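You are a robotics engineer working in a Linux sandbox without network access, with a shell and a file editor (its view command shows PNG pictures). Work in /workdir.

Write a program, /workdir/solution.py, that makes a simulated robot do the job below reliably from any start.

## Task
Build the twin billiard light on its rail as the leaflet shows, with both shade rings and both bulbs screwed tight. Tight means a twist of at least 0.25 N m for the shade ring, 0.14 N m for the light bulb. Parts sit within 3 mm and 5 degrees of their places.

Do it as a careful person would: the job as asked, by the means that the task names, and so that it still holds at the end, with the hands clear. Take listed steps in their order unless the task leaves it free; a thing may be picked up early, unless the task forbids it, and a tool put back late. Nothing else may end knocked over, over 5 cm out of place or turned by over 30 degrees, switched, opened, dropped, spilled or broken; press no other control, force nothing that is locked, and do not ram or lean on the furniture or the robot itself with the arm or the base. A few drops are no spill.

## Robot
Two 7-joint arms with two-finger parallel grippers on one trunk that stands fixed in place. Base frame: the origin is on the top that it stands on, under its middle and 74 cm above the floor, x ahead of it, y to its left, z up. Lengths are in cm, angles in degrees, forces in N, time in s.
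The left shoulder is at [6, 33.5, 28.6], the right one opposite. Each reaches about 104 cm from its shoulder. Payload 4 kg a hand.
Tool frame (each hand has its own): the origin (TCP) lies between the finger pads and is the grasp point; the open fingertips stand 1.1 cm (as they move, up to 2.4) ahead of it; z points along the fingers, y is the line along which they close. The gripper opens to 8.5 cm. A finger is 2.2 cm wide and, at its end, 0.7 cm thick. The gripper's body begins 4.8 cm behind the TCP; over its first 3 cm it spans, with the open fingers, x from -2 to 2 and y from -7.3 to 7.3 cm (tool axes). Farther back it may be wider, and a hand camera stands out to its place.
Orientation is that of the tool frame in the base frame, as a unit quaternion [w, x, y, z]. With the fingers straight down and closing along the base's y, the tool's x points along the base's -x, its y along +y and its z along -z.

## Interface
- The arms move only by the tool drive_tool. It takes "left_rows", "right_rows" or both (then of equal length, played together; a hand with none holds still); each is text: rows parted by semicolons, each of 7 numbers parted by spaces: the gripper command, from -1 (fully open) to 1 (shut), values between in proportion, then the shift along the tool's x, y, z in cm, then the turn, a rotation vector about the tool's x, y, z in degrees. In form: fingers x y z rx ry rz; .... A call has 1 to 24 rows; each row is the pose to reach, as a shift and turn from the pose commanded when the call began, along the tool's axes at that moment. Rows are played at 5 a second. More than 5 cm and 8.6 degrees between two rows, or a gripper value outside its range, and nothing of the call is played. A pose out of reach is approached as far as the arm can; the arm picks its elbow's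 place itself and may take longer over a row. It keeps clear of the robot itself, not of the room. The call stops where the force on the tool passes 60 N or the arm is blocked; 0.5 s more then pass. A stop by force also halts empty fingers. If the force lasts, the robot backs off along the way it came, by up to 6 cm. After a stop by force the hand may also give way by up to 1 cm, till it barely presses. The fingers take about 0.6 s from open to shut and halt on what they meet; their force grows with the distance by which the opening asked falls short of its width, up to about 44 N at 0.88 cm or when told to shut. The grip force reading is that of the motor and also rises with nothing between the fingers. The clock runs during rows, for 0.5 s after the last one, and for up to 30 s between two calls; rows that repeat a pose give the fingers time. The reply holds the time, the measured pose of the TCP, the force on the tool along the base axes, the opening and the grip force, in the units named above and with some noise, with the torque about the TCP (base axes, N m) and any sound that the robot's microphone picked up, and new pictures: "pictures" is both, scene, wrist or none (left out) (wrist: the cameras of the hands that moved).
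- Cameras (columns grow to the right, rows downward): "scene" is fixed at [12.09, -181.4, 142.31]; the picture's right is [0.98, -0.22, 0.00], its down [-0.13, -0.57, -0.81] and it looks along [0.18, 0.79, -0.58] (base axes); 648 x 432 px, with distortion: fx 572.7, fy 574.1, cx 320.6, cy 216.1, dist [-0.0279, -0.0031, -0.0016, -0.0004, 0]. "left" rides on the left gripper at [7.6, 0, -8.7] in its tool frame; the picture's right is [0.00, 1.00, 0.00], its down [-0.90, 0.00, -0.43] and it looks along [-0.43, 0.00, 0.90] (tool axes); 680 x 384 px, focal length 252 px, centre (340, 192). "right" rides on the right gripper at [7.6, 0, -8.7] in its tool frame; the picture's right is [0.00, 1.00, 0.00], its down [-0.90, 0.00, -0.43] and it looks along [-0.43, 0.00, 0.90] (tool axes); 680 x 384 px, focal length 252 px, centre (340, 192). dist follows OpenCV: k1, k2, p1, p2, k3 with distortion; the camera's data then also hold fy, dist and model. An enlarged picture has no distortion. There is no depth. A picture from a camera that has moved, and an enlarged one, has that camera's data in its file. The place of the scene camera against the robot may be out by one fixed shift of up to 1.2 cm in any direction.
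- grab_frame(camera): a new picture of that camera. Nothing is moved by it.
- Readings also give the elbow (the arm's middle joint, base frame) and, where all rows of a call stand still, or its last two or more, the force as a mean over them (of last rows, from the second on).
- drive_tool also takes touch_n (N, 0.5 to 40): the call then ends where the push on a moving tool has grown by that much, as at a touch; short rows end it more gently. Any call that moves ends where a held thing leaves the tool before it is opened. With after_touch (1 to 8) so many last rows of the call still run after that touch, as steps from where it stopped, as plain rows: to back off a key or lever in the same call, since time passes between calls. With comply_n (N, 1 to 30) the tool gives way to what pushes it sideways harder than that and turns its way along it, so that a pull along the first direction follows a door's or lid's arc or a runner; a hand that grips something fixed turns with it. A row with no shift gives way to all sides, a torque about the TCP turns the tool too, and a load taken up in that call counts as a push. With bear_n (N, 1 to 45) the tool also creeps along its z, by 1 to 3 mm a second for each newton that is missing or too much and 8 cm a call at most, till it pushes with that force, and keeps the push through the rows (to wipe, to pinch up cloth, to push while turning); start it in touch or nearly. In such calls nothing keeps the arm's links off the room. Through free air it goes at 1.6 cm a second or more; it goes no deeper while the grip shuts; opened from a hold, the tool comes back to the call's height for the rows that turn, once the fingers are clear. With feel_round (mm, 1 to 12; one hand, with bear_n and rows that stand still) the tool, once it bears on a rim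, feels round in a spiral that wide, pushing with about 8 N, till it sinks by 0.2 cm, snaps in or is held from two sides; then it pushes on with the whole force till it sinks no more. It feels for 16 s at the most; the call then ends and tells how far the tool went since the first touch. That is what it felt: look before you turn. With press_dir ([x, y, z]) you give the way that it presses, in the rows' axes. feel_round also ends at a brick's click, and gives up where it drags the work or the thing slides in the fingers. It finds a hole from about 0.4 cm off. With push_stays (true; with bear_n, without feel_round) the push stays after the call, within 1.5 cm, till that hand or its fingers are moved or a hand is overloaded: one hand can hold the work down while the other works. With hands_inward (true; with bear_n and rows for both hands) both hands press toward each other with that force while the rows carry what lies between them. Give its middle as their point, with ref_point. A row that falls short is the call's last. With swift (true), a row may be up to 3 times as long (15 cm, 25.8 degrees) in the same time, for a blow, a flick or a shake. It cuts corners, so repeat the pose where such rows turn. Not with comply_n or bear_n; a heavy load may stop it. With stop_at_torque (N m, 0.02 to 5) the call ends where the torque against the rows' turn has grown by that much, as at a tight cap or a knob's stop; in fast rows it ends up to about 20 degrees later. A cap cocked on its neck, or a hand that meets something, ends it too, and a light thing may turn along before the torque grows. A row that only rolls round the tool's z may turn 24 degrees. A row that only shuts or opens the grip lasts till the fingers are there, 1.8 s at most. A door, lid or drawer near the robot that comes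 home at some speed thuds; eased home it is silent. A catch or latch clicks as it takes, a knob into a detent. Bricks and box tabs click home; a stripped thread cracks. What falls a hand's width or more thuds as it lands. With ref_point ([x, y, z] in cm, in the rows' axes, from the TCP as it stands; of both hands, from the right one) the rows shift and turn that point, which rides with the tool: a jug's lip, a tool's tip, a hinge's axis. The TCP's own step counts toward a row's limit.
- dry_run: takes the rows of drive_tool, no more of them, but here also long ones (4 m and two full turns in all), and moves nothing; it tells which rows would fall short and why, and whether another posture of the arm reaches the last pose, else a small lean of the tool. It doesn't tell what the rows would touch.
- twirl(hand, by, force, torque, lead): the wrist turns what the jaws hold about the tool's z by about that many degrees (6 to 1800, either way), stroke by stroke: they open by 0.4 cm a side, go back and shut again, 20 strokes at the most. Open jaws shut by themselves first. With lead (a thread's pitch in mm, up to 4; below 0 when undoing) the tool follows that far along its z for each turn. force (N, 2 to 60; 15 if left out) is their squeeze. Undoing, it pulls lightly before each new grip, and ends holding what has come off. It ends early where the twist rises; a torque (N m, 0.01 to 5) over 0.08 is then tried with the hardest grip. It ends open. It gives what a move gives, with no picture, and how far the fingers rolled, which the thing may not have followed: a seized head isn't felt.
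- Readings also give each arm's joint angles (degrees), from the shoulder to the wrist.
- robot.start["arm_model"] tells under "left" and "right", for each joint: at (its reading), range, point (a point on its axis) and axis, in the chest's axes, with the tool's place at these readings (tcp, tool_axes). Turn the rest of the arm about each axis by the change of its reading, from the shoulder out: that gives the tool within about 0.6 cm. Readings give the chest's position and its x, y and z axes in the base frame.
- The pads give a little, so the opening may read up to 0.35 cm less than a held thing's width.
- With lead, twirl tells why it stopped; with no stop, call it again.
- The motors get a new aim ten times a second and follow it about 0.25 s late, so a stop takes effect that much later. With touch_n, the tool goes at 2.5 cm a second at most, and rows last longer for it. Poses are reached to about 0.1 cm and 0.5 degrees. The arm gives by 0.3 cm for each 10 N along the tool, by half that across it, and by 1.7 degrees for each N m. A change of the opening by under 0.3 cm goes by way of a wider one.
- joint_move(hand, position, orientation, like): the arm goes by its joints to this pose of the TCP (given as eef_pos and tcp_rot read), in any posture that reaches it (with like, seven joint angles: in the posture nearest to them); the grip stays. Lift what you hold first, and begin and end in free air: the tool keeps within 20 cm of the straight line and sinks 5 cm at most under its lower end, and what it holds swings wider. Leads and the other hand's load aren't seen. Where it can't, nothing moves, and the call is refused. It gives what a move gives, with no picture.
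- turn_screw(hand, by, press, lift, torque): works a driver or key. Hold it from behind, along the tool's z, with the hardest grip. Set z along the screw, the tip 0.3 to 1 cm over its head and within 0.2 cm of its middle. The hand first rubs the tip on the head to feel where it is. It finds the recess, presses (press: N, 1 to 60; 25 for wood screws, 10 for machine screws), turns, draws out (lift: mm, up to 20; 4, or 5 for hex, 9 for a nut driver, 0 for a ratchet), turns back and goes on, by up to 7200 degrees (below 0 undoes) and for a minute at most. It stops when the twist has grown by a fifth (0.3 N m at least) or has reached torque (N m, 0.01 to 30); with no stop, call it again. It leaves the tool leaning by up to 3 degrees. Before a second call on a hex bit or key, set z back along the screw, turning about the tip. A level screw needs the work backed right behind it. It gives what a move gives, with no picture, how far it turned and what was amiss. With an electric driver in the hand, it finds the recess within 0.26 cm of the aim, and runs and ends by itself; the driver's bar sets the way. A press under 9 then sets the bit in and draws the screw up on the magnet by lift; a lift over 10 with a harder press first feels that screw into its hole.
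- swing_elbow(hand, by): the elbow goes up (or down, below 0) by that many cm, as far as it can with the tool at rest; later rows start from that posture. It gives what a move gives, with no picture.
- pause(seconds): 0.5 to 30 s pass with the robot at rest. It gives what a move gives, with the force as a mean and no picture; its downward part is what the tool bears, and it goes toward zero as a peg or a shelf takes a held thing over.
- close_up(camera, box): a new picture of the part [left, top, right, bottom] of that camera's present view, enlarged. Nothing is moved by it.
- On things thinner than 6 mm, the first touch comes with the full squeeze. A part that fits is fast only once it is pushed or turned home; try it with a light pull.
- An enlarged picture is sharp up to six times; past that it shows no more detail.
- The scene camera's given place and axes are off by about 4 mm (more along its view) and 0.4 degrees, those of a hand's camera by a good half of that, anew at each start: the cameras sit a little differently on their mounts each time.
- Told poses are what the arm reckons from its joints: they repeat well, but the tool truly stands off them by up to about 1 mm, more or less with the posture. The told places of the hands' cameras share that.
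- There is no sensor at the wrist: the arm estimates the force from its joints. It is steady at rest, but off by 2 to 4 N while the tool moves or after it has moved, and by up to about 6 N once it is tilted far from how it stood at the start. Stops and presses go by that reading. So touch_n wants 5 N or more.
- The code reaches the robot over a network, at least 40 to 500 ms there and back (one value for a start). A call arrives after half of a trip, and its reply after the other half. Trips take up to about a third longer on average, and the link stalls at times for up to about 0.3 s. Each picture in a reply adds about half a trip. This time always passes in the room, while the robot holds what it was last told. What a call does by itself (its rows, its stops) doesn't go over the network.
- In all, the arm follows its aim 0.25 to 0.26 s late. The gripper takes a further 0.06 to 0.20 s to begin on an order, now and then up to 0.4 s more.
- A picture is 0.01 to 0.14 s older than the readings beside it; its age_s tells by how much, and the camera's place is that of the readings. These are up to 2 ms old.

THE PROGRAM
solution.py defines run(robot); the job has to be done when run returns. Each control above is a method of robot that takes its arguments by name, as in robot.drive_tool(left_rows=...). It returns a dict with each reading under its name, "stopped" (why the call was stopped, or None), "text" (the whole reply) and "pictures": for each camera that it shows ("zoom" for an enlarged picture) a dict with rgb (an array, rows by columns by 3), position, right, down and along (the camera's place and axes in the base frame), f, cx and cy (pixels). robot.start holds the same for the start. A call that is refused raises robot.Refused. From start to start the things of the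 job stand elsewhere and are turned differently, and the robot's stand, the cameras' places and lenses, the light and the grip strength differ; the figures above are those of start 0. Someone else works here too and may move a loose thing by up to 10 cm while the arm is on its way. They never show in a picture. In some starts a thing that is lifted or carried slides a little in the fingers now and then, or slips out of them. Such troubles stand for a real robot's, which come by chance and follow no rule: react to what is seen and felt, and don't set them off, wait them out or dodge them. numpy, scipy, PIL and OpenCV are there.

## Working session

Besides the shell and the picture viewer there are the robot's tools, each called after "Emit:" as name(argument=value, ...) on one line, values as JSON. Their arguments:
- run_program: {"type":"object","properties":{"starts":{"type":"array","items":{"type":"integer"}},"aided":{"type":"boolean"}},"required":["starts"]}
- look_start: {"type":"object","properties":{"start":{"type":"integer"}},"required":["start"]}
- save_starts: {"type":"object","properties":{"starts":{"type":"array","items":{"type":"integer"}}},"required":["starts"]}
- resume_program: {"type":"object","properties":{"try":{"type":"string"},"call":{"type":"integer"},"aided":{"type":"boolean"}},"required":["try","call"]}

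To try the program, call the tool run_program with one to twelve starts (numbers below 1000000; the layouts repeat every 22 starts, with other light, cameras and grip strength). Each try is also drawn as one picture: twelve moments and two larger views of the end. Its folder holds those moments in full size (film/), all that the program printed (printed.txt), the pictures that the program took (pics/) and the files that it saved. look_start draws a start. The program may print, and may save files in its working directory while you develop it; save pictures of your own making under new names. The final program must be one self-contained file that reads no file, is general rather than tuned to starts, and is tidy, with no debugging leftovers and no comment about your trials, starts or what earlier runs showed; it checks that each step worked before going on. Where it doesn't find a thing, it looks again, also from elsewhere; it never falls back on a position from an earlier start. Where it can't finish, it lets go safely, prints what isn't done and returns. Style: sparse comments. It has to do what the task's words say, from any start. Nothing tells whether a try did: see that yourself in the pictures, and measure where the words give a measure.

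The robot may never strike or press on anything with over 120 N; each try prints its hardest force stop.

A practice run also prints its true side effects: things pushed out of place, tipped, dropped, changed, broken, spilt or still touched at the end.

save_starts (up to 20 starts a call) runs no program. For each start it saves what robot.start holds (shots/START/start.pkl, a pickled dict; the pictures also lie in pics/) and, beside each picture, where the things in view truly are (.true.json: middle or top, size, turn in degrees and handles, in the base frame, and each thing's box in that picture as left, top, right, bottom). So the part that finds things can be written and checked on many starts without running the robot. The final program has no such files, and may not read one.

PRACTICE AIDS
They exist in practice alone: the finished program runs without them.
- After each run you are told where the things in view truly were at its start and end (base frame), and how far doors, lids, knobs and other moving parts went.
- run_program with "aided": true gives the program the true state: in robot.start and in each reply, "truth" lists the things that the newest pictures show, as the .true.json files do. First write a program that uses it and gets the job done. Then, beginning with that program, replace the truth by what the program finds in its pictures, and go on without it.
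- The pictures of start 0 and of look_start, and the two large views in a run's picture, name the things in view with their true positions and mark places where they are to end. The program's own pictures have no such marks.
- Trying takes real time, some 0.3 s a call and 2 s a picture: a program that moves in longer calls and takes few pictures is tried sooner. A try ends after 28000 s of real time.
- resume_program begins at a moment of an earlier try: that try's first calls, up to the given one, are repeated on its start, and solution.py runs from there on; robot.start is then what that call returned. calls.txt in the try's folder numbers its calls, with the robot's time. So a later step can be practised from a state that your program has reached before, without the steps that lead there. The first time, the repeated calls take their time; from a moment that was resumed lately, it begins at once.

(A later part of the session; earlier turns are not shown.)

```bash
cd /workdir; sed -n 340,670p src/e_job.py
```

```text
            if score < 0.35:
                self.todo[:0] = [(t, socket) for t in loose]
                self.astray.update(loose)
                raise Trouble("a shade has come off")

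    def sight_held(self):
        """Measures how the part sits in the fingers; returns how far that is from what was thought."""
        part = self.hold.follow()
        if not self.hold.is_firm():
            raise Trouble(f"the {part.kind} has left the fingers")
        view, before = self.arm.look(part.outline(1.5)), part.foot
        found, score = refine(part, [view], 0.5, 0.5, {"shade": 4, "collar": 2, "ring": 2}.get(part.kind, 0))
        slid, slid_score = refine(part, [view], 1.2, 1.2, 0 if part.kind == "bulb" and tilt(part.axis) < 45 else 20)
        LOG("held", part.kind, found.foot - before, round(score, 2), round(tilt(found.axis), 1), "slid", slid.foot - before, round(slid_score, 2), round(tilt(slid.axis), 1), round(advantage(slid, found, [view]), 3), ERR(found))
        if slid_score > score and advantage(slid, found, [view]) > 0.03:
            found, score = slid, slid_score
        if score < GOOD_MATCH:
            raise Trouble(f"the {part.kind} doesn't show in the fingers")
        part.foot, part.axis = found.foot, found.axis
        self.hold.fix()
        return norm(part.foot - before)

    def inspect(self, part, socket, height):
        """Measures a part on its socket, where its underside should be at `height`."""
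        arm = self.arm
        top = height + part.shape.height if part.kind in THREADS else SOCKET_TOP
        arm.opening = max(arm.opening, 3.0 if part.kind == "shade" else 6.5)
        self.hover_over(socket, top)
        if part.kind != "bulb":
            self.sight_socket(socket)
        expected = Thing(part.kind, level(socket.foot, height))
        view = arm.look(expected.outline(2.0))
        if part.kind not in THREADS:
            view.hide(socket.circle(2.05, socket.shape.height - 0.1, 24))
        found, score = refine(expected, [view], 0.3, 0.4, 3 if part.kind in ("shade", "ring") else 0)
        expected.foot = level(socket.foot, max(height, SOCKET_TOP - 1))
        askew, askew_score = refine(expected, [view], 1.0, 1.5, 20)
        LOG("inspect", part.kind, found.foot - level(socket.foot, height), round(score, 2), "askew", askew.foot - level(socket.foot, height), round(tilt(askew.axis)), round(askew_score, 2), round(advantage(askew, found, [view]), 3), ERR(found))
        if advantage(askew, found, [view]) > 0.05:
            found, score = askew, askew_score
        if score < GOOD_MATCH - 0.05:
            raise Trouble(f"the {part.kind} doesn't show on its socket")
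        if part.kind == "bulb":
            # The cap is hidden in the socket, so the globe tells the lean.
            axis = unit(found.middle - level(socket.foot, SOCKET_TOP - 1))
            found = Thing("bulb", found.middle - GLOBE_HEIGHT * axis, axis)
        part.move_to(found)

    # Handling

    def reach_for(self, part, socket):
        """Brings open fingers round the part, wherever it is by now."""
        for _ in range(5):
            arm, grasp = self.choose(part, socket)
            self.use(arm)
            planned, R = part.middle, grasp.R
            arm.opening = opening_for(grasp.width)
            above = grasp.p + grasp.entry
            self.travel(level(above, max(above[2] + 2, 13)), R)
            self.glance([t for t, _ in self.todo if t is not part and t.kind == "shade" and apart(t.foot, planned) < 25])
            if not self.confirm(part, 1.0):
                self.glance([part])
            for shift, back in ((0.8, grasp.entry), (0.5, 0 * UP)):
                if norm(part.middle - planned) > 1.5:
                    break
                p, aimed = grasp.p + part.middle - planned, part.middle
                arm.touch(p + back, R, step=1.0)
                if not self.confirm(part, shift):
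                    self.misses.append(grasp)
                    arm.move((p + grasp.entry, R), step=1.5)
                    raise Trouble(f"the {part.kind} isn't where it was")
            else:
                if norm(arm.p - p) < 0.35 and norm(part.middle - aimed) < 0.3:
                    return grasp._replace(p=p + part.middle - aimed)
                self.misses.append(grasp)
                arm.move((p + grasp.entry, R), step=1.5)
        raise Trouble(f"the fingers don't get round the {part.kind}")

    def pick(self, part, socket):
        grasp = self.reach_for(part, socket)
        arm, p, R = self.arm, grasp.p, grasp.R
        tips = p[2] + (hand_points(grasp.width) @ R[2]).min()
        arm.settle(p, R)
        if tilt(part.axis) < 0.01 and 0 < tips - part.foot[2] < 0.1:
            # The fingertips grow longer as they shut and should then just graze the ground.
            longer = (finger_reach(arm.gap) - finger_reach(grasp.width)) * R[2, 2]
            grounded = arm.touch(p - UP, R, step=0.1, force=7)
            arm.move((level(p, arm.p[2] + longer - 0.05) if grounded else p, R), rest=1)
        arm.fingers(grasp.width - 0.6 if part.kind == "bulb" else 0.0)
        if not 0.3 * grasp.width < arm.gap < grasp.width + 0.5:
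            arm.fingers(opening_for(grasp.width))
            arm.move((p + grasp.entry, R), step=1.5)
            self.misses.append(grasp)
            raise Trouble(f"the fingers missed the {part.kind}")
        self.hold = Hold(arm, part, grasp._replace(p=arm.p))
        if part.kind == "gasket" and grasp.width > 3:
            # Rubber squashes as it comes free, so it has to clear its peg briskly.
            arm.go((arm.p + 3.4 * UP, R), step=3.5)
        else:
            arm.move((arm.p + 3 * UP, R), step=1.0)
        if norm(grasp.entry) > 6:
            arm.move((p + grasp.entry, R), step=1.5)
        if not self.hold.is_firm():
            raise Trouble(f"the {part.kind} has left the fingers")

    def release(self, opening, back):
        self.hold.follow()
        self.hold = None
        self.arm.fingers(opening)
        self.arm.move((self.arm.p + back, self.arm.R), step=1.5)

    def free_spot(self, part):
        middle, along, across = self.bench.rail()
        spots = np.array([middle + u * along + v * across for u in range(-38, 39) for v in range(-4, 18)])
        room = self.bench.distance(spots + np.array([2.5, 7, 14])[:, None, None] * UP, [part]).min(0)
        cost = 4 * np.maximum(part.shape.radius + 3 - room, 0) + 0.2 * norm((spots - part.middle) * FLAT, axis=1)
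        return spots[np.argmin(cost + np.maximum(norm((spots - self.arm.kin.shoulder) * FLAT, axis=1) - 65, 0) / 4)]

    def lay_down(self):
        """Sets the held part on a free spot of the board, upright if the grip allows."""
        arm, part, grasp = self.arm, self.hold.follow(), self.hold.grasp
        spot = self.free_spot(part) + BOARD_TOP * UP
        T = self.placing(arm, part, grasp._replace(p=arm.p, R=arm.R), spot + 2.5 * UP, [])[1]
        if T is None or part.kind == "bulb":
            angle = (arm.outward(spot) - bearing(-part.axis) + 180) % 360 - 180
            T = next(T for T in (turn(UP, s * angle) for s in (1, 0.75, 0.5, 0.25, 0))
                     if arm.may_face(spot, T @ arm.R) or np.allclose(T, np.eye(3)))
        R = T @ arm.R
        body = np.vstack([(part.outline() - arm.p) @ T.T, hand_points(arm.gap) @ R.T])
        p = level(spot - T @ (part.middle - arm.p), BOARD_TOP + 0.1 - body[:, 2].min())
        self.travel(p + 3.5 * UP, R)
        arm.touch(p, R)
        self.release(opening_for(grasp.width) + 0.4, 4 * UP)
        part.foot = part.foot + (BOARD_TOP - part.outline()[:, 2].min()) * UP
        self.bench.level_off(part)
        if tilt(part.axis) > 1:
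            self.astray.add(part)

    def upright_over(self, socket, height):
        """The pose that holds the part upright over the socket, its underside at `height`."""
        R = righting(self.arm.R @ self.hold.axis) @ self.arm.R
        return level(socket.foot, height) - R @ self.hold.foot, R

    def approach(self, socket):
        """Carries the part to where the camera sees the socket past it; a shade hides it anyway."""
        arm, hold = self.arm, self.hold
        part = hold.follow()
        T = self.seating(arm, part, hold.grasp._replace(p=arm.p, R=arm.R), socket)[1]
        if T is None:
            raise Trouble(f"the {part.kind} sits too far askew in the fingers")
        R = T @ arm.R
        if part.kind == "shade":
            return self.travel(level(socket.foot, SOCKET_TOP + 1.6) - R @ hold.foot, R)
        for _ in range(3):
            aimed = socket.foot
            self.travel(level(aimed, SOCKET_TOP + 2.5) - 4.5 * unit(R[:, 0] * FLAT) - R @ hold.foot, R)
            if self.sight_socket(socket) and apart(socket.foot, aimed) < 0.6:
                return self.check_shade(socket)
        raise Trouble("the socket doesn't show")

    def put_on(self, socket):
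        arm, part = self.arm, self.hold.part
        depth, enough = INSERTION[part.kind]
        self.sight_held()
        for attempt in range(3):
            self.approach(socket)
            arm.move(self.upright_over(socket, SOCKET_TOP + 1.6), step=2)
            for height in (1.6, 0.5, 0.5, 0.5):
                arm.settle(*self.upright_over(socket, SOCKET_TOP + height))
                if self.sight_held() < 0.12 and height < 1:
                    break
            p, R = self.upright_over(socket, SOCKET_TOP + 0.4)
            arm.settle(p, R)
            bottom = p + (depth - SOCKET_TOP - 0.4) * UP
            arm.touch(bottom, R, step=0.25 if part.kind == "collar" else 0.15)
            if self.hold.follow().foot[2] > enough and attempt:
                arm.play([np.zeros(6)] * 2, bear_n=8, feel_round=4, press_dir=(-UP @ arm.R).round(3).tolist())
                arm.touch(level(arm.p, bottom[2]), R, step=0.2)
            LOG("put", part.kind, self.hold.follow().foot)
            if self.hold.follow().foot[2] < enough:
                opening = 1.8 if part.kind == "gasket" else opening_for(self.hold.grasp.width)
                return self.release(opening, -4.5 * R[:, 2] if part.kind == "shade" else 3 * UP)
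            arm.move((p + 1.2 * UP, R), step=1.0)
        raise Trouble(f"the {part.kind} doesn't go on its socket")

    def press_home(self, part, socket):
        """Pushes a part down the socket with a fingertip on its high side and one on its low side."""
        arm = self.arm
        arm.opening = 4.4
        outward = arm.outward(socket.foot)
        R, reach = tool_axes(outward + (bearing(part.axis) - outward) % 180 - 90), finger_reach(arm.opening)
        thickness = 0.2 if part.kind == "shade" else part.shape.height
        above = level(socket.foot, max(SOCKET_TOP, part.foot[2] + thickness + 1) + reach + 0.3)
        self.travel(above + UP, R)
        arm.settle(above, R)
        arm.touch(level(socket.foot, part.shape.seat + thickness + reach - 0.1), R, step=0.2)
        arm.move((above, R), step=1.5)
        part.move_to(Thing(part.kind, level(socket.foot, part.shape.seat)))

    def screw(self, part, socket, undo=False):
        """Turns a ring or bulb that stands on its thread; true once it has taken the torque twice."""
        arm, thread, pinch = self.arm, THREADS[part.kind], PINCHES[part.kind][0]
        p, R = pinch_pose(pinch, arm.outward(socket.foot), 0)
        p = p + level(socket.foot, part.foot[2] + 0.15)
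        arm.opening = opening_for(pinch.width)
        self.travel(p + 4 * UP, R)
        if arm.touch(p, R, step=1.0) and arm.p[2] > p[2] + 0.3:
            raise Trouble(f"the fingers don't get round the {part.kind}")
        arm.settle(p, R)
        stops = 0
        if undo:
            arm.take(self.robot.twirl(hand=arm.side, by=-720, lead=-thread.lead, torque=2 * thread.torque))
        for _ in range(0 if undo else 4):
            stopped = arm.take(self.robot.twirl(hand=arm.side, by=120 if stops else 1800, lead=thread.lead,
                                                torque=thread.torque))
            stops = stops + 1 if stopped and "twist" in stopped else 0
            if stops == 2 or (stopped and not stops):
                break
        arm.fingers(opening_for(pinch.width) + 0.6)
        arm.move((arm.p + 4.5 * UP, arm.R), step=1.5)
        return stops == 2

    def let_go(self):
        """Frees the working hand after trouble, setting what it still holds back where it was."""
        arm, hold = self.arm, self.hold
        if hold and hold.is_firm():
            with suppress(Trouble):
                self.travel(hold.grasp.p + 3 * UP, hold.grasp.R)
            arm.touch(level(arm.p, hold.grasp.p[2]), arm.R)
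            self.release(opening_for(hold.grasp.width), hold.grasp.entry)
        elif hold:
            part, self.hold = hold.follow(), None
            part.move_to(Thing(part.kind, level(part.middle, BOARD_TOP)))
        arm.touch(arm.p + 3 * UP, arm.R, step=1.0)

    # The job

    def advance(self, part, socket):
        """Takes a part one step nearer to its place; true when it is there."""
        seat, thread = part.shape.seat, THREADS.get(part.kind)
        started = apart(part.foot, socket.foot) < 0.6 and part.foot[2] < SOCKET_TOP + 0.1
        started &= tilt(part.axis) < 6 and part in self.offered if thread else tilt(part.axis) < 50
        fast = not thread
        self.nudges += 1
        if not started or (self.nudges >= 3 and abs(part.foot[2] - seat) > 0.6):
            self.nudges = 0
            if part.kind == "shade":
                self.use(self.fitter(socket))
                self.hover_over(socket, SOCKET_TOP)
                self.sight_socket(socket)
            self.pick(part, socket)
            if self.hold.grasp.relay:
                self.lay_down()
                return False
            self.put_on(socket)
            self.offered.add(part)
            self.inspect(part, socket, thread.start if thread else seat)
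        elif thread:
            self.use(self.fitter(socket))
            fast = self.screw(part, socket)
            self.inspect(part, socket, seat)
            if fast and part.foot[2] > seat + 0.35:
                self.screw(part, socket, undo=True)
                self.inspect(part, socket, thread.start)
        else:
            self.use(self.fitter(socket))
            self.press_home(part, socket)
            self.inspect(part, socket, seat)
        return fast and norm(part.foot - level(socket.foot, seat)) < 0.35 and tilt(part.axis) < 4

    def prepare(self):
        for arm in self.arms:
            arm.go((level(arm.p, max(arm.p[2], 38)), arm.R))
        for arm in self.arms:
            self.arm = arm
            try:
                arm.reposture(*arm.rest_pose())
            except self.robot.Refused:
                self.park()
        self.bench = self.survey()
        sockets, todo = list(self.bench.sockets), []
        for socket in sockets:
            self.calibrate(socket)
        for kind in ORDER:
            sockets.reverse()
            pair = [t for t in self.bench.parts if t.kind == kind]
            todo += zip(sorted(pair, key=lambda t: t.foot @ (sockets[1].foot - sockets[0].foot)), sockets)
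        self.todo = todo

    def build(self):
        self.prepare()
        tries = Counter()
        while self.todo:
            part, socket = self.todo[0]
            tries[part] += 1
            if tries[part] > PATIENCE:
                raise Lost(f"the {part.kind} doesn't come to sit right")
            try:
                if part in self.astray:
                    self.search(part)
                    self.astray.remove(part)
                if self.advance(part, socket):
                    self.todo.pop(0)
            except (Trouble, self.robot.Refused) as trouble:
                print(f"Looking again: {trouble}")
                LOG("TROUBLE", trouble)
                self.astray.add(part)
                with suppress(Trouble):
                    self.let_go()


def run(robot):
    job = Job(robot)
    try:
        job.build()
    except (Trouble, Lost, robot.Refused) as trouble:
        print(f"Giving up: {trouble}")
    try:
        job.let_go()
        job.park()
    except (Trouble, robot.Refused) as trouble:
        print(f"The hand stays short of its rest: {trouble}")
    left = [part.kind for part, _ in job.todo]
    print("Not fitted: " + ", ".join(left) if left else "The light is built; both rings and both bulbs are tight.")
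```

```bash
cd /workdir; cat src/c_view.py; cat src/spy.py; cat build.py dev/slip.py ev lg
```

```text
# Circular edges as (radius, height, seen): all round, on the near wall, also from below, or through the bore.
EDGES = {
    "collar": [(2.91, 3.8, "all"), (2.18, 3.8, "all"), (2.06, 3.68, "all"), (2.05, 0.1, "bore"),
               (2.88, 2.57, "wall"), (2.88, 1.21, "wall"), (2.91, 0.05, "wall")],
    "gasket": [(2.89, 0.5, "all"), (2.05, 0.5, "all"), (2.89, 0.0, "wall"), (2.05, 0.0, "bore")],
    "shade": [(10.12, 5.85, "all"), (9.72, 5.85, "all"), (5.5, 0.22, "bore"), (2.03, 0.22, "bore")],
    "washer": [(2.9, 0.3, "all"), (2.05, 0.3, "all"), (2.9, 0.0, "wall"), (2.05, 0.0, "bore")],
    "ring": [(2.66, 1.4, "all"), (2.13, 1.4, "all"), (2.03, 1.28, "all"), (2.66, 0.0, "wall"), (2.04, 0.1, "bore")],
    "bulb": [(1.28, 0.25, "base"), (1.3, 1.0, "wall"), (1.3, 1.6, "wall"), (1.35, 2.3, "wall")],
    "socket": [(1.36, 5.8, "all"), (1.51, 6.0, "all"), (1.85, 6.0, "all"), (2.0, 5.85, "all")],
}
# Straight stretches of the side, from one (radius, height) to another.
FLANKS = {"collar": [((2.9, 0.3), (2.9, 3.5))], "bulb": [((1.3, 0.4), (1.3, 2.2)), ((1.44, 2.5), (2.02, 4.5))]}
# Circles on which the colour shows, as (radius, height).
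FACES = {"collar": [(2.55, 3.8), (2.5, 2.8)], "gasket": [(2.47, 0.5)], "shade": [(9.2, 5.6)], "washer": [(2.47, 0.3)],
         "ring": [(2.39, 1.4)], "socket": [(0.9, 5.8)]}
DIRECTIONS = 12


def ramp(x, low, high):
    return np.clip((x - low) / (high - low), 0, 1)


def dot(a, b):
    return np.einsum("...i,...i", a, b)[..., None]


class View:
    def __init__(self, picture, mount):
        self.picture = picture
        axes = np.column_stack([picture["right"], picture["down"], picture["along"]])
        self.eye = np.asarray(picture["position"]) + axes @ mount[:3]
        self.axes = axes @ from_rotvec(mount[3:])
        self.f = picture["f"]
        self.middle = np.array([picture["cx"], picture["cy"]]) - 0.5
        # How far each pixel sees before something known is in the way.
        self.range = np.zeros(picture["rgb"].shape[:2], np.float32)
        self.range[2:-2, 2:-2] = np.inf
        self.maps = {}

    def project(self, points):
        d = (points - self.eye) @ self.axes
        return self.middle + self.f * d[..., :2] / np.maximum(d[..., 2:], 0.5)

    def pixels(self, points):
        """Rows and columns of the points, and whether they can be seen."""
        u, v = np.moveaxis(np.rint(self.project(points)).astype(int), -1, 0)
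        at = np.clip(v, 0, self.range.shape[0] - 1), np.clip(u, 0, self.range.shape[1] - 1)
        return at, abs(self.depth(points)) < self.range[at]

    def depth(self, points):
        return (points - self.eye) @ self.axes[:, 2]

    def hide(self, points):
        cv2.fillConvexPoly(self.range, cv2.convexHull(np.rint(self.project(points)).astype(np.int32)), 0)

    def block(self, things):
        facets = [np.stack([h[1:], h[:-1], np.roll(h[:-1], 1, 1), np.roll(h[1:], 1, 1)], 2).reshape(-1, 4, 3)
                  for h in (thing.hoops() for thing in things)]
        facets = np.vstack(facets)
        corners, depths = np.rint(self.project(facets)).astype(np.int32), self.depth(facets)
        drawn = np.full_like(self.range, np.inf)
        for i in np.argsort(-depths.max(1)):
            if depths[i].min() > 1:
                cv2.fillConvexPoly(drawn, corners[i], float(min(depths[i].max(), depths[i].min() + 2) + 0.8))
        self.range = np.minimum(self.range, drawn)
        return self

    @cached_property
    def channels(self):
        """Logarithms of the brightness, of red over green and of green over blue."""
        grain = float(np.clip(self.f / 500, 0.7, 1.5))
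        log = np.log(cv2.GaussianBlur(np.asarray(self.picture["rgb"], np.float32), (0, 0), grain) + 8)
        return np.dstack([log.mean(2), log[..., 0] - log[..., 1], log[..., 1] - log[..., 2]])

    def colour(self, kind):
        if kind not in self.maps:
            light, red, yellow = np.moveaxis(self.channels, -1, 0)
            if kind == "gasket":
                match = ramp(red - yellow, 0.1, 0.35)
            elif kind == "washer":
                match = ramp(yellow - red, 0.28, 0.45) * ramp(red, 0.42, 0.32)
            elif kind == "socket":
                match = ramp(yellow + red, 0.65, 1.0) * ramp(yellow - red, -0.1, 0.1)
            elif kind == "collar":
                glints = cv2.dilate(light, np.ones((int(self.f / 12),) * 2))
                match = ramp(yellow + red, 0.5, 0.33) * ramp(glints, 4.2, 4.6)
            else:
                match = ramp(yellow + red, 0.5, 0.33) * ramp(light, 3.9, 4.3)
            self.maps[kind] = match
        return self.maps[kind]

    def edges(self, slack):
        """How clearly an edge runs in each direction within `slack` pixels of each pixel."""
        slack = min((0, 1, 2, 3, 5, 7, 10, 14, 20), key=lambda s: abs(s - slack))
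        if 0 not in self.maps:
            gx, gy = (cv2.Sobel(self.channels, cv2.CV_32F, i, 1 - i, scale=1 / 8) for i in (1, 0))
            a, b = (gy * gy - gx * gx).sum(2), -2 * (gx * gy).sum(2)
            strength, angle = np.sqrt(np.hypot(a, b)), np.arctan2(b, a) / 2
            crest = (strength / np.maximum(cv2.dilate(strength, np.ones((3, 3))), 1e-6)) ** 2
            strength = crest * strength ** 2 / (strength ** 2 + max(0.008, 3 * np.percentile(strength, 30)) ** 2)
            steps = np.arange(DIRECTIONS, dtype=np.float32) * np.float32(np.pi / DIRECTIONS)
            self.maps[0] = (255 * strength * np.square(np.cos(angle - steps[:, None, None])) ** 5).astype(np.uint8)
        if slack not in self.maps:
            disc = cv2.getStructuringElement(cv2.MORPH_ELLIPSE, (2 * slack + 1,) * 2)
            self.maps[slack] = np.array([cv2.blur(cv2.dilate(m, disc), (slack + 1 | 1,) * 2) for m in self.maps[0]])
        return self.maps[slack]


def contours(kind, feet, axes, eye, count):
    """For many poses: outline points, their tangents, whether they show, and points on the face."""
    shape = SHAPES[kind]
    feet, axes = feet[:, None], axes[:, None]
    if kind in REVERSIBLE:
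        under = dot(eye - feet, axes) < shape.height / 2
        feet, axes = feet + under * shape.height * axes, np.where(under, -axes, axes)
    rise = dot(eye - feet, axes)
    u = unit(eye - feet - rise * axes)
    v, away = np.cross(axes, u), dot(eye - feet, u)
    phi = ((np.arange(count) + 0.5) * 2 * np.pi / count)[:, None]
    out, along = np.cos(phi) * u + np.sin(phi) * v, np.cos(phi) * v - np.sin(phi) * u
    pieces = []
    for radius, height, seen in EDGES[kind]:
        shows = np.ones_like(out[..., :1], bool)
        if seen in ("wall", "base"):
            shows = (away * np.cos(phi) > radius) | (seen == "base") & (rise < 0)
        elif seen == "bore":
            share = (shape.height - height) / np.maximum(rise - height, 0.01)
            mouth = shape.radius - 0.5 if kind == "shade" else radius
            shows = norm((1 - share) * radius * out + share * away * u, axis=-1, keepdims=True) < mouth
        pieces.append((feet + height * axes + radius * out, along, shows))
    for (low, high), side in product(FLANKS.get(kind, []), (-1, 1)):
        radii, heights = np.linspace(low, high, count // 5).T[..., None]
        flare = (high[0] - low[0]) / (high[1] - low[1])
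        cosine = np.clip((low[0] + flare * (rise - low[1])) / np.maximum(away, 0.01), -1, 1)
        normal = cosine * u + side * np.sqrt(1 - cosine ** 2) * v
        points = feet + heights * axes + radii * normal
        pieces.append((points, axes + flare * normal + 0 * points, abs(cosine) + 0 * radii < 1))
    points, tangents, shows = (np.concatenate(x, 1) for x in zip(*pieces))
    if kind != "bulb":
        return points, tangents, shows[..., 0], np.array([feet + h * axes + r * out for r, h in FACES[kind]])
    globe = feet + GLOBE_HEIGHT * axes
    beside = norm(np.cross(unit(points - eye), globe - eye), axis=-1, keepdims=True) > shape.radius
    shows &= beside | (rise < 0)
    sight, sine = unit(eye - globe), np.minimum(shape.radius / norm(eye - globe, axis=-1, keepdims=True), 1)
    middle = globe + shape.radius * sine * sight
    phi = np.linspace(0, 2 * np.pi, 3 * count, endpoint=False)[:, None]
    disc = shape.radius * np.sqrt(1 - sine ** 2) * (np.cos(phi) * np.cross(v, sight) + np.sin(phi) * v)
    off_neck = dot(middle + disc - globe, axes) > -0.9
    return (np.concatenate([points, middle + disc], 1), np.concatenate([tangents, np.cross(sight, disc)], 1),
            np.concatenate([shows, off_neck], 1)[..., 0], (middle + 0.7 * disc[:, ::3])[None])


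def rate(kind, feet, axes, view, slack, count):
    """For many poses, shares of the outline: found within `slack` cm, in sight, and facing the camera."""
    edges = view.edges(slack * view.f / max(6.0, np.median(view.depth(feet))))
    results = []
    for i in range(0, len(feet), 500):
        points, tangents, shows, face = contours(kind, feet[i:i + 500], axes[i:i + 500], view.eye, count)
        d = view.project(points + 0.01 * tangents) - view.project(points)
        direction = np.rint(np.arctan2(d[..., 1], d[..., 0]) * DIRECTIONS / np.pi).astype(int) % DIRECTIONS
        (at, seen), (on_face, face_seen) = view.pixels(points), view.pixels(face)
        colour = np.max(((view.colour(kind)[on_face] * face_seen).sum(2) + 0.01) / (face_seen.sum(2) + 0.02), 0)
        found = (edges[(direction, *at)] * (shows & seen)).mean(1) / 255 * ramp(colour, -0.1, 0.8)
        results.append([found, (shows & seen).mean(1), shows.mean(1)])
    return np.hstack(results)


def match(thing, views, slack=0.08):
    """The share of its outline that shows as it should."""
    found, seen, facing = sum(rate(thing.kind, thing.foot[None], thing.axis[None], view, max(slack, 25 / view.f), 56)
                              for view in views)[:, 0]
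    return float(found / max(seen, 0.6 * facing / np.sqrt(len(views))))


def evidence(kind, feet, axes, views, slack=0.04, count=56):
    """How much more of the outline shows than would by chance."""
    found, seen, _ = np.mean([rate(kind, np.array(feet), np.array(axes), view, slack, count) for view in views], 0)
    return found - 0.3 * seen


def advantage(thing, other, views):
    return np.subtract(*evidence(thing.kind, [thing.foot, other.foot], [thing.axis, other.axis], views))


def refine(thing, views, shift, lift=0.0, lean=0.0, rounds=12):
    """The best pose within about `shift` cm sideways, `lift` cm up or down and `lean` degrees, and its match."""
    random = np.random.default_rng(0)
    pivot = {"bulb": GLOBE_HEIGHT, "shade": 0.0}.get(thing.kind, thing.shape.height)
    sideways = (thing.circle(1, 0, 4) - thing.foot)[:2]
    spread = np.array([shift, shift, lift, np.radians(lean), np.radians(lean)]) * 0.6

    def poses(x):
        axes = unit(thing.axis + (x * spread)[:, 3:] @ sideways)
        return thing.at(pivot) + (x * spread)[:, :3] - pivot * axes, axes

    best, scatter = np.zeros((1, 5)), np.eye(5)
    for i, slack in enumerate(np.geomspace(np.clip(shift / 3, 0.08, 0.3), 0.015, rounds)):
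        count = (200 + 200 * bool(lift) + 200 * bool(lean)) * (int(3 + 0.6 * shift * lean) if i == 0 else 1)
        x = np.vstack([best, random.choice(best, count) + random.multivariate_normal(np.zeros(5), scatter, count)])
        merit = evidence(thing.kind, *poses(x), views, slack, 24 if i < rounds / 2 else 56)
        best = x[np.argsort(0.0015 * (x ** 2).sum(1) - merit)[:24]]
        scatter = 0.7 * np.cov(best.T) + 0.15 * scatter
    feet, axes = poses(best[:6].mean(0, keepdims=True))
    found = Thing(thing.kind, feet[0], axes[0])
    return found, match(found, views)


def detect(kind, feet, axes, views, count, lift=0.0, lean=0.0):
    """The likeliest of many poses, refined and best first, with their matches."""
    shape = SHAPES[kind]
    middles = feet + axes * (0.7 if kind in ("bulb", "socket") else 0.5) * shape.height
    alive, sightings, merit = np.ones(len(feet), bool), np.zeros(len(feet)), np.zeros(len(feet))
    for view in views:
        size = int(3 * shape.radius * view.f / np.percentile(norm(middles - view.eye, axis=1), 20)) | 1
        at, seen = view.pixels(middles)
        coloured = cv2.blur(view.colour(kind), (size, size))[at] > 0.02
        merit -= 0.06 * (seen & ~coloured)
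        sightings += seen & coloured
    for view in views:
        alive &= (merit > -0.1) & (sightings > 0)
        if alive.any():
            found, seen, _ = rate(kind, feet[alive], axes[alive], view, 0.3, 32 if kind == "shade" else 16)
            merit[alive] += np.maximum(found - 0.4 * seen, -0.07)
    results = []
    while len(results) < count and merit.max() > 0:
        i = merit.argmax()
        rough = Thing(kind, feet[i], axes[i])
        showing = [view for view in views if view.pixels(rough.outline())[1].mean() > 0.25] or views
        nearest = sorted(showing, key=lambda view: apart(view.eye, feet[i]))[:4 if lift else 2]
        found, score = refine(rough, nearest, 0.6, lift, lean, rounds=7)
        results.append((len(nearest) * evidence(kind, [found.foot], [found.axis], nearest, 0.1)[0], found, score))
        merit[(norm(middles - middles[i], axis=1) < 0.6 * shape.radius) & (axes @ axes[i] > 0.75)] = 0
    return [result[1:] for result in sorted(results, key=lambda result: -result[0])]


import pickle, time
np.set_printoptions(precision=2, suppress=True, linewidth=200)
_LOG = open('log.txt', 'w')
NAMES = {'ribbed lamp collar': 'collar', 'shade gasket': 'gasket', 'lamp shade': 'shade', 'brass washer': 'washer', 'shade ring': 'ring', 'light bulb': 'bulb'}
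def LOG(*a):
    print(*a, file=_LOG, flush=True)
class Spy:
    def __init__(s, robot):
        s.r = robot; s.start = robot.start; s.Refused = robot.Refused; s.n = 0; s.truth = robot.start.get('truth') or []; s.notes = []; s.old = set(); s.job = None
    def __getattr__(s, name):
        f = getattr(s.r, name)
        def call(**k):
            s.n += 1
            try: r = f(**k)
            except s.Refused as e:
                LOG(s.n, name, 'REFUSED', e); raise
            s.truth = r.get('truth') or []
            side = k.get('hand') or ('left' if 'left_rows' in k else 'right' if 'right_rows' in k else None)
            new = []
            for t in s.truth:
                key = (NAMES.get(t['name'], t['name'][-6:]), tuple(t['centre']), t.get('tilt'))
                if key not in s.old: s.old.add(key); new.append(key)
            if side:
                p = np.array(r[side + '_eef_pos']); R = Rotation.from_quat(np.roll(r[side + '_tcp_rot'], -1)).as_matrix()
                rel = [f"IN {(np.array(c) - p) @ R}" for n, c, _ in new if s.job and s.job.hold and n == s.job.hold.part.kind and norm(np.array(c) - p) < 14]
                LOG(f"  {s.n} t{r['clock']:.0f} {name[:5]} {side[0]}", p, 'q', np.round(r[side + '_joint angles']).astype(int), 'F', np.round(r[side + '_contact_force']).astype(int), 'g', r[side + '_finger_gap'], r[side + '_finger_force'], r.get('fingers rolled', ''), ('STOP ' + r['stopped']) if r['stopped'] else '', *[l for l in r['text'].split('\n') if 'sound' in l], *new[:3], *rel)
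            elif new: LOG(f"  {s.n} {name[:5]}", *new)
            return r
        return call
def true_things(kind):
    out = []
    for t in SPY.truth:
        if NAMES.get(t['name']) == kind: out.append((np.array(t['centre'], float), t.get('tilt', 0)))
        if kind == 'socket' and t['name'] == 'light rail':
            out += [(level(np.array(t['centre']) + s * 12.5 * heading(t['yaw']), 7.7), 0) for s in (-1, 1)]
    return out
def ERR(thing):
    T = true_things(thing.kind); c = thing.at(thing.shape.height / 2)
    if not T: return ''
    t, tl = min(T, key=lambda t: norm(t[0] - c))
    return f'ERR {c - t} tilt {tilt(thing.axis):.0f}/{tl}' if norm(c - t) < 1 else f'TRUE {t} tilt {tl}'
def _state(self):
    b = self.bench
    if not b or self.todo[0][1] is None: return None
    T = b.sockets + b.parts + b.holders
    return dict(things=[(t.kind, t.foot.tolist(), t.axis.tolist()) for t in T], front=b.front.tolist(), todo=[(T.index(p), T.index(s)) for p, s in self.todo], arm=self.arms.index(self.arm),
        arms=[dict(mount=a.mount.tolist(), opening=float(a.opening)) for a in self.arms])
def NOTE(tag, arm, thing, view, **more):
    import sys
    f = sys._getframe(2)
    SPY.notes.append(dict(tag=tag, by=f.f_code.co_name, n=SPY.n, side=arm.side, p=arm.p, R=arm.R, gap=arm.gap, mount=arm.mount.copy(), state=_state(SPY.job),
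        pic=view and {k: v for k, v in view.picture.items() if k != 'rgb'}, truth=SPY.truth, **more))
    pickle.dump(SPY.notes, open('notes.pkl', 'wb'))
_adv0 = Job.advance
_states = {}
def _adv1(self, part, socket):
    _states[SPY.n] = _state(self)
    pickle.dump(_states, open('states.pkl', 'wb'))
    LOG('FIT', SPY.n, part.kind, self.bench.sockets.index(socket))
    return _adv0(self, part, socket)
Job.advance = _adv1
def _resume(self):
    T = [Thing(k, np.array(f), np.array(a)) for k, f, a in STATE['things']]
    self.bench = b = Bench(T[:2], T[2:14]); b.holders = T[14:]; b.front = np.array(STATE['front'])
    self.todo = [(T[i], T[j]) for i, j in STATE['todo']][:STATE['count']]; self.arm = self.arms[STATE['arm']]
    for a, d in zip(self.arms, STATE['arms']):
        for k, v in d.items(): setattr(a, k, np.array(v) if isinstance(v, list) else v)
    SPY.n += STATE['n']
_run = run
_init = Job.__init__
def _init2(self, robot):
    _init(self, robot); SPY.job = self
Job.__init__ = _init2
def run(robot):
    global SPY
    SPY = Spy(robot)
    _run(SPY)
import sys,pickle,glob
# build.py [cheat] [final] [run:n[:count]] [extra.py]
a=sys.argv[1:]
files=['a_geo','c_view','d_arm','e_job']+([] if 'final' in a else ['spy'])+(['cheat'] if 'cheat' in a else [])
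s=''.join(open(f'/workdir/src/{f}.py').read() for f in files)
for x in a:
    if ':' in x:
        r,n,*c=x.split(':'); d=glob.glob(f'/workdir/runs/{r}*')[0]; st=pickle.load(open(d+'/states.pkl','rb')).get(int(n)) or [m['state'] for m in pickle.load(open(d+'/notes.pkl','rb')) if m['n']<=int(n)][-1]
        st['n']=int(n); st['count']=int(c[0]) if c else 99
        s+=f"\nSTATE={st!r}\nJob.prepare=_resume\n".replace('np.float64','float')
    if x.endswith('.py'): s+='\n'+open(x).read()
if 'final' in a:
    s=''.join(l for l in s.splitlines(True) if not l.strip().startswith(('LOG(','NOTE(')))
open('/workdir/solution.py','w').write(s); compile(s,'solution.py','exec')
# practice only: opens the fingers during a carry
_ID={(12, -181, 142): 0, (77, -42, 144): 1, (31, -121, 137): 2, (105, 8, 99): 3, (119, -4, 91): 4, (78, -12, 112): 5, (111, 4, 97): 6, (39, -85, 121): 7, (112, -2, 96): 8, (86, 2, 110): 9, (54, -96, 41): 10, (26, -51, 98): 11, (46, -103, 104): 12, (117, 5, 90): 13, (19, -112, 89): 14, (122, -14, 87): 15, (31, -141, 120): 16, (46, -133, 123): 17, (120, -4, 92): 18, (39, -141, 120): 19, (64, -79, 80): 20, (78, -33, 110): 21}
_SL={}
def _scen():
    i=_ID.get(tuple(round(x) for x in SPY.start['pictures']['scene']['position']),0) if 'scene' in (SPY.start.get('pictures') or {}) else 0
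    if 'rng' not in _SL: _SL['rng']=np.random.default_rng(i+SEED)
    return PLAN[i%len(PLAN)]
_play=Arm.play
def _play2(self, rows, **o):
    import sys
    h=SPY.job and SPY.job.hold
    if h and h.part.kind in _scen() and len(rows)>3 and sys._getframe(3).f_code.co_name=='travel' and sys._getframe(4).f_code.co_name=='approach' and _SL.get(id(h.part),0)<TIMES:
        _SL[id(h.part)]=_SL.get(id(h.part),0)+1
        k=int(_SL['rng'].integers(0,len(rows)-1))
        f=np.clip(1-self.opening/4.25,-1,1); g=np.clip(1-(self.gap+0.6)/4.25,-1,1)
        rows=(list(rows)+[rows[-1]]*3)[:k+3]
        text=";".join(" ".join(f"{v:.4f}" for v in (f if i<k else g,*row)) for i,row in enumerate(rows))
        LOG('FORCED SLIP',h.part.kind,k)
        self.take(self.robot.drive_tool(**{self.side+"_rows":text}))
        _play(self,[np.zeros(6)])
        self.robot.grab_frame(camera='scene')
        return "the held thing left the tool"
    return _play(self,rows,**o)
Arm.play=_play2
_adv=Job.advance
def _adv2(self,part,socket,**a):
    if (part.kind=="bulb" or part.kind=="ring" and "bulb" not in _scen()) and part in self.offered and apart(part.foot,socket.foot)<0.6 and part.foot[2]<SOCKET_TOP+0.1 and tilt(part.axis)<6: return True
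    return _adv(self,part,socket,**a)
Job.advance=_adv2
_prep=Job.prepare
def _prep2(self):
    _prep(self); s=_scen(); last=max(ORDER.index(k) for k in s)
    self.todo=[(p,k) for p,k in self.todo if ORDER.index(p.kind)<=last and (p.kind in s or 'bulb' in s or p.kind in ('collar','gasket','shade'))]
Job.prepare=_prep2
PATIENCE=11
#!/bin/bash
# ev run [pattern to leave out]
grep -v '^  ' /workdir/runs/$1/log.txt | grep -Ev "${2:-^zzz}" | sed 's/  */ /g; s/\[ /[/g' | cut -c1-${W:-200}
#!/bin/bash
# lg run pattern before after
grep -m${5:-1} -B${3:-3} -A${4:-8} -- "$2" /workdir/runs/$1/log.txt | sed 's/drive //; s/  */ /g; s/\[ /[/g; s/stopped in //; s/; the commanded pose is now the measured one//; s/array//g' | cut -c1-${W:-230}
```

```bash
cd /workdir; ls runs | tail -30; W=170 ./ev 028_start10 '^(survey|calib|socket|confirm|held|put|inspect|shade check)' | head -90
```

```text
026_start4
026_start5
026_start6
026_start7
026_start8
026_start9
027_start11
027_start12
027_start13
027_start14
027_start15
027_start16
027_start17
027_start18
027_start19
027_start20
027_start21
027_start22
028_start0
028_start1
028_start10
028_start11
028_start2
028_start3
028_start4
028_start5
028_start6
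028_start7
028_start8
028_start9
FIT 49 collar 1
choose collar left 1.4 [67.62 1.62 5.56] yaw 0 z [0.17 0. -0.98] 5.8 False [29. 59. 0. 57. 6. 55. -32.]
FORCED SLIP collar 4
TROUBLE the left arm stopped: the held thing left the tool
search collar [62.47 5.83 0. ] [([65.1, 4.4, 3.5], 1, 0.65), ([65.6, 4.1, 3.9], 17, 0.54), ([65.4, 4.9, 4.2], 21, 0.52)] TRUE [65.1 4.5 3.6] tilt 0
closer [65.15 4.38 3.41] [-0.01 -0. 1. ] 0.87 ERR [0.05 -0.12 -0.19] tilt 0/0
FIT 83 collar 1
choose collar left 0.8 [65.15 4.38 5.4 ] yaw -60 z [0. 0. -1.] 5.8 False [26. 61. 0. 52. 0. 66. 34.]
TROUBLE the collar isn't where it was
search collar [65.1 4.42 0. ] [([66.4, 11.5, 3.5], 2, 0.66), ([66.4, 11.4, 3.6], 3, 0.65), ([66.8, 11.8, 3.9], 18, 0.59)] TRUE [66.4 11.6 3.6] tilt 0
closer [66.45 11.43 3.57] [-0. 0. 1.] 0.84 ERR [0.05 -0.17 -0.03] tilt 0/0
FIT 108 collar 1
choose collar left 0.3 [66.45 11.43 5.4 ] yaw -15 z [0. 0. -1.] 5.8 False [20. 59. 0. 58. 0. 64. -5.]
FORCED SLIP collar 7
TROUBLE the left arm stopped: the held thing left the tool
search collar [53.34 13.83 0. ] [([69.1, 13.8, 3.5], 1, 0.61), ([69.8, 13.7, 3.6], 34, 0.42), ([38.4, 21.2, 2.6], 76, 0.43)] TRUE [69. 13.9 3.6] tilt 180
closer [69.07 13.78 3.44] [-0.01 0.01 1. ] 0.86 ERR [0.07 -0.12 -0.16] tilt 1/180
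FIT 143 collar 1
choose collar left 1.1 [69.07 13.78 5.4 ] yaw -75 z [0. 0. -1.] 5.8 False [17. 62. 0. 51. 0. 67. 58.]
FIT 177 collar 0
choose collar right 0.1 [48.62 -17.34 5.4 ] yaw 30 z [0. 0. -1.] 5.8 False [20. 39. 0. 104. 0. 37. 10.]
FORCED SLIP collar 8
TROUBLE the right arm stopped: the held thing left the tool
search collar [38.68 -10.41 0. ] [([41.2, -12.3, 3.6], 1, 0.69), ([41.1, -12.3, 3.6], 2, 0.68), ([41.1, -13.1, 3.7], 37, 0.42)] TRUE [41.3 -12.4 3.6] tilt 0
closer [41.19 -12.3 3.61] [-0. -0. 1.] 0.87 ERR [-0.11 0.1 0.01] tilt 0/0
FIT 212 collar 0
choose collar right 0.7 [41.19 -12.3 5.4 ] yaw -30 z [0. 0. -1.] 5.8 False [30. 35. 0. 113. 0. 32. -60.]
FORCED SLIP collar 7
TROUBLE the right arm stopped: the held thing left the tool
search collar [34.58 -7.34 0. ] [([38.3, -17.8, 4.6], 90, 0.5), ([38.3, -17.8, 4.6], 90, 0.5), ([28.6, -13.7, 4.9], 44, 0.44)] TRUE [38.4 -17.9 4.6] tilt 90
closer [38.35 -17.79 4.6 ] [-0.34 0.94 0. ] 0.67 ERR [-0.05 0.11 -0. ] tilt 90/90
FIT 246 collar 0
choose collar right 14.7 [37.69 -15.98 5.19] yaw 110 z [0.22 -0.6 -0.77] 5.8 False [55. 46. 0. 109. 39. 57. 24.]
TROUBLE the collar sits too far askew in the fingers
search collar [38.37 -17.79 0. ] [([38.6, -17.9, 4.5], 89, 0.52), ([38.6, -17.9, 4.5], 91, 0.52), ([38.5, -17.8, 4.6], 91, 0.49)] ERR [-0.23 0.11 -0.05] tilt 87/90
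closer [38.56 -17.83 4.6 ] [-0.36 0.93 0. ] 0.67 ERR [-0.04 0.07 0. ] tilt 90/90
FIT 284 collar 0
choose collar right 13.3 [37.93 -16.19 5.04] yaw 111 z [0.18 -0.46 -0.87] 5.8 False [50. 41. 0. 114. 37. 47. 31.]
TROUBLE the collar sits too far askew in the fingers
search collar [38.57 -17.88 0. ] [([38.9, -17.7, 4.5], 91, 0.52), ([38.9, -17.8, 4.5], 89, 0.52), ([42.2, 1.6, 6.7], 30, 0.52)] ERR [-0.43 -0.08 -0.01] tilt 90/90
closer [38.92 -17.67 4.6 ] [-0.36 0.93 0. ] 0.67 ERR [-0.08 0.13 0. ] tilt 90/90
FIT 323 collar 0
choose collar right 12.5 [38.22 -15.87 5.2 ] yaw 111 z [0.23 -0.6 -0.77] 5.8 False [55. 47. 0. 109. 40. 57. 24.]
TROUBLE the collar sits too far askew in the fingers
search collar [38.88 -17.71 0. ] [([38.9, -17.8, 4.6], 89, 0.52), ([38.9, -17.8, 4.6], 91, 0.52), ([39.3, -18.1, 4.9], 80, 0.4)] ERR [-0.12 0.09 0.02] tilt 87/90
closer [38.93 -17.73 4.57] [-0.36 0.93 0. ] 0.67 ERR [-0.07 0.07 -0.03] tilt 90/90
FIT 361 collar 0
choose collar right 12.4 [38.23 -15.93 5.17] yaw 111 z [0.23 -0.6 -0.77] 5.8 False [55. 47. 0. 109. 40. 57. 24.]
TROUBLE the collar sits too far askew in the fingers
search collar [38.83 -17.69 0. ] [([38.6, -18.0, 4.6], 89, 0.52), ([38.6, -18.0, 4.6], 91, 0.51), ([42.8, 1.8, 6.9], 31, 0.53)] ERR [0.13 0.31 -0.02] tilt 88/90
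closer [38.61 -17.89 4.6 ] [-0.36 0.93 -0. ] 0.68 ERR [-0.09 0.11 -0. ] tilt 90/90
FIT 399 collar 0
choose collar right 8.2 [39.11 -19.16 5.17] yaw -69 z [-0.3 0.76 -0.58] 5.8 False [-13. 54. 0. 109. -48. 65. -15.]
TROUBLE the collar isn't where it was
search collar [38.66 -17.92 0. ] [([38.6, -17.9, 4.6], 89, 0.52), ([38.6, -17.9, 4.6], 91, 0.52), ([42.3, 1.7, 6.7], 30, 0.53)] ERR [-0.04 0.08 0.03] tilt 89/90
closer [38.59 -17.85 4.6 ] [-0.36 0.93 0. ] 0.66 ERR [-0.11 0.15 -0. ] tilt 90/90
FIT 427 collar 0
choose collar right 13.3 [37.95 -16.22 5.03] yaw 111 z [0.18 -0.46 -0.87] 5.8 False [50. 41. 0. 114. 37. 47. 31.]
TROUBLE the socket doesn't show
search collar [38.48 -17.99 0. ] [([38.4, -18.1, 4.6], 91, 0.52), ([38.4, -18.1, 4.6], 89, 0.52), ([42.4, 1.7, 6.8], 30, 0.52)] ERR [0.08 0.11 -0.07] tilt 89/90
closer [38.37 -18.01 4.58] [-0.37 0.93 0. ] 0.66 ERR [-0.03 0.09 -0.02] tilt 90/90
FIT 477 collar 0
choose collar right 15.6 [37.79 -16.17 5.16] yaw 124 z [0.05 -0.67 -0.74] 5.8 False [51. 50. 0. 100. 30. 66. 45.]
TROUBLE the collar sits too far askew in the fingers
search collar [38.24 -17.96 0. ] [([37.6, -18.3, 4.6], 91, 0.51), ([37.6, -18.3, 4.6], 89, 0.51), ([42.2, -35.7, 3.2], 61, 0.41)] ERR [0.54 0.44 0.04] tilt 87/90
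closer [37.61 -18.3 4.59] [-0.36 0.93 -0. ] 0.65 ERR [-0.09 0.1 -0.01] tilt 90/90
FIT 512 collar 0
choose collar right 10.6 [38.22 -19.44 5.21] yaw 97 z [-0.42 0.59 -0.68] 5.8 False [-6. 51. 0. 105. -37. 65. 140.]
choose collar right 13.0 [36.83 -15.74 5.05] yaw 120 z [-0.02 -0.56 -0.83] 5.8 False [48. 46. 0. 102. 24. 61. 50.]
TROUBLE the collar sits too far askew in the fingers
search collar [37.62 -18.36 0. ] [([38.4, -18.1, 4.5], 92, 0.53), ([38.4, -18.1, 4.5], 89, 0.53), ([38.4, -17.9, 4.6], 93, 0.49)] ERR [-0.88 -0.26 0.07] tilt 90/90
closer [38.4 -18.02 4.53] [-0.39 0.92 0. ] 0.66 ERR [-0.1 0.08 0.03] tilt 90/90
FIT 558 collar 0
choose collar right 15.7 [38.08 -16.83 5.18] yaw 125 z [0.07 -0.67 -0.74] 5.8 False [51. 50. 0. 101. 32. 65. 45.]
TROUBLE the collar sits too far askew in the fingers
```

```bash
cd /workdir; cat data.py dev/show.py dev/v7.py sub.py
```

```text
import pickle,glob,json,sys,os,numpy as np
from PIL import Image
NAMES = {'ribbed lamp collar': 'collar', 'shade gasket': 'gasket', 'lamp shade': 'shade', 'brass washer': 'washer', 'shade ring': 'ring', 'light bulb': 'bulb'}
np.set_printoptions(precision=2,suppress=True,linewidth=200)
def lib():
    import types
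    m=types.ModuleType('S'); sys.modules['S']=m
    m.LOG=lambda *a:None; m.ERR=lambda t:''; m.NOTE=lambda *a,**k:None
    for f in ('a_geo','c_view','d_arm','e_job'): exec(compile(open(f'/workdir/src/{f}.py').read(),f'/workdir/src/{f}.py','exec'),m.__dict__)
    return m
def notes(run):
    d=glob.glob(f'/workdir/runs/{run}')[0]
    N=pickle.load(open(d+'/notes.pkl','rb'))
    J=[(f,json.load(open(f))) for f in sorted(glob.glob(d+'/pics/*.json'),key=lambda f:int(os.path.basename(f).split('_')[0]))]
    i=0
    for n in N:
        if not n['pic']: continue
        for k in range(i,len(J)):
            j=J[k][1]
            if j['f']==n['pic']['f'] and j['cx']==n['pic']['cx'] and j['cy']==n['pic']['cy'] and np.allclose(j['position'],n['pic']['position']):
                n['file']=J[k][0][:-5]+'.png'; i=k; break
    return N
def pic(n): return dict(n['pic'],rgb=np.array(Image.open(n['file']).convert('RGB')))
def true(truth,kind):
    out=[]
    for t in truth:
        if NAMES.get(t['name'])==kind: out.append((np.array(t['centre'],float),t.get('tilt',0)))
    if kind=='socket': out=[(np.array([37.85,-4.61,7.7]),0),(np.array([55.53,13.06,7.7]),0)]
    return out

def job(S,state):
    st=pickle.load(open('/workdir/shots/0/start.pkl','rb'))
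    class R:
        start=st
        def grab_frame(s,camera): return st
    j=S.Job(R())
    T=[S.Thing(k,np.array(f),np.array(a)) for k,f,a in state['things']]
    j.bench=b=S.Bench(T[:2],T[2:14]); b.holders=T[14:]; b.front=np.array(state['front'])
    j.todo=[(T[i],T[k]) for i,k in state['todo']]; j.arm=j.arms[state['arm']]
    return j
def view(S,n):
    v=S.View(pic(n),n['mount']); S.hide_hand(v,n['p'],n['R'],n['gap']); return v
def draw(S,v,things):
    import cv2
    im=v.picture['rgb'].copy(); im[v.range==0]//=2
    for t,c in zip(things,((0,255,0),(255,0,255),(0,200,255),(255,255,0))):
        P,_,sh,_=S.contours(t.kind,t.foot[None],t.axis[None],v.eye,40)
        for u in v.project(P[sh]): cv2.circle(im,tuple(int(x) for x in u.round()),1 if v.f>400 else 0,c,-1)
    return im
import sys; sys.path.insert(0,'/workdir')
from data import *; from mont import mont
# show.py run:call:count ...
ims=[]
for a in sys.argv[1:]:
    r,c,k=a.split(':'); N=[n for n in notes(r) if n.get('file') and n['n']>=int(c)][:int(k)]
    print(r,[(n['n'],n['by']) for n in N]); ims+=[n['file'] for n in N]
mont(ims,'/tmp/m.png',3,0.62)
import sys,time; sys.path.insert(0,'/workdir')
from data import *
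S=lib(); S.LOG=lambda *a: print(*a[1:4],*a[5:10],end=' ')
N=notes('023_start6'); st=[n['state'] for n in N if n['n']==411][0]
def test(kind,k,r,az,z,axis):
    j=job(S,st); b=j.bench
    for t in b.parts:
        i=[x for x in b.parts if x.kind==t.kind].index(t)
        if S.ORDER.index(t.kind)<S.ORDER.index(kind): t.move_to(S.Thing(t.kind,S.level(b.sockets[i].foot,t.shape.seat)))
        elif t.kind in('shade','gasket','washer') and t.kind!=kind or kind in ('collar','washer') and t.kind==kind: t.foot=t.foot+[0,-200,0]
    part=[x for x in b.parts if x.kind==kind][k]
    part.axis=S.turn(S.UP,az)@S.unit(axis); part.foot=np.zeros(3); part.foot=S.level(b.sockets[k].foot+r*S.heading(az),z)-part.middle
    t=time.time(); print(k,az,end=' ')
    try:
        arm,g=j.choose(part,b.sockets[k]); print('gcost',round(g.cost,1),'room',b.distance(g.p+S.hand_points(S.opening_for(g.width))@g.R.T,[part]).min().round(2),end=' ')
    except S.Trouble as e: print(e,end=' ')
    print(f'{time.time()-t:.0f}s',flush=True)
s,c=np.sin(np.radians(28)),np.cos(np.radians(28))
for k,az in ((0,0),(0,130),(1,240),(1,20)):
    if 'w' in sys.argv[1]: test('washer',k,4.65,az,10.65,(-s,0,c))
    if 'b' in sys.argv[1]: test('bulb',k,4.5,az,11.8,(0.35,1,0))
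    if 'u' in sys.argv[1]: test('washer',k,8,az-20,1.85,(0,0,1))
    if 'r' in sys.argv[1]: test('ring',k,4.4,az,11.0,(-s,0,c))
def sub(f,a,b):
    f='/workdir/src/'+f
    s=open(f).read(); assert s.count(a)==1,(f,a,s.count(a)); open(f,'w').write(s.replace(a,b))

def between(f,a,b,new):
    f='/workdir/src/'+f; s=open(f).read(); i=s.index(a); j=s.index(b,i) if b else len(s); open(f,'w').write(s[:i]+new+s[j:])
```

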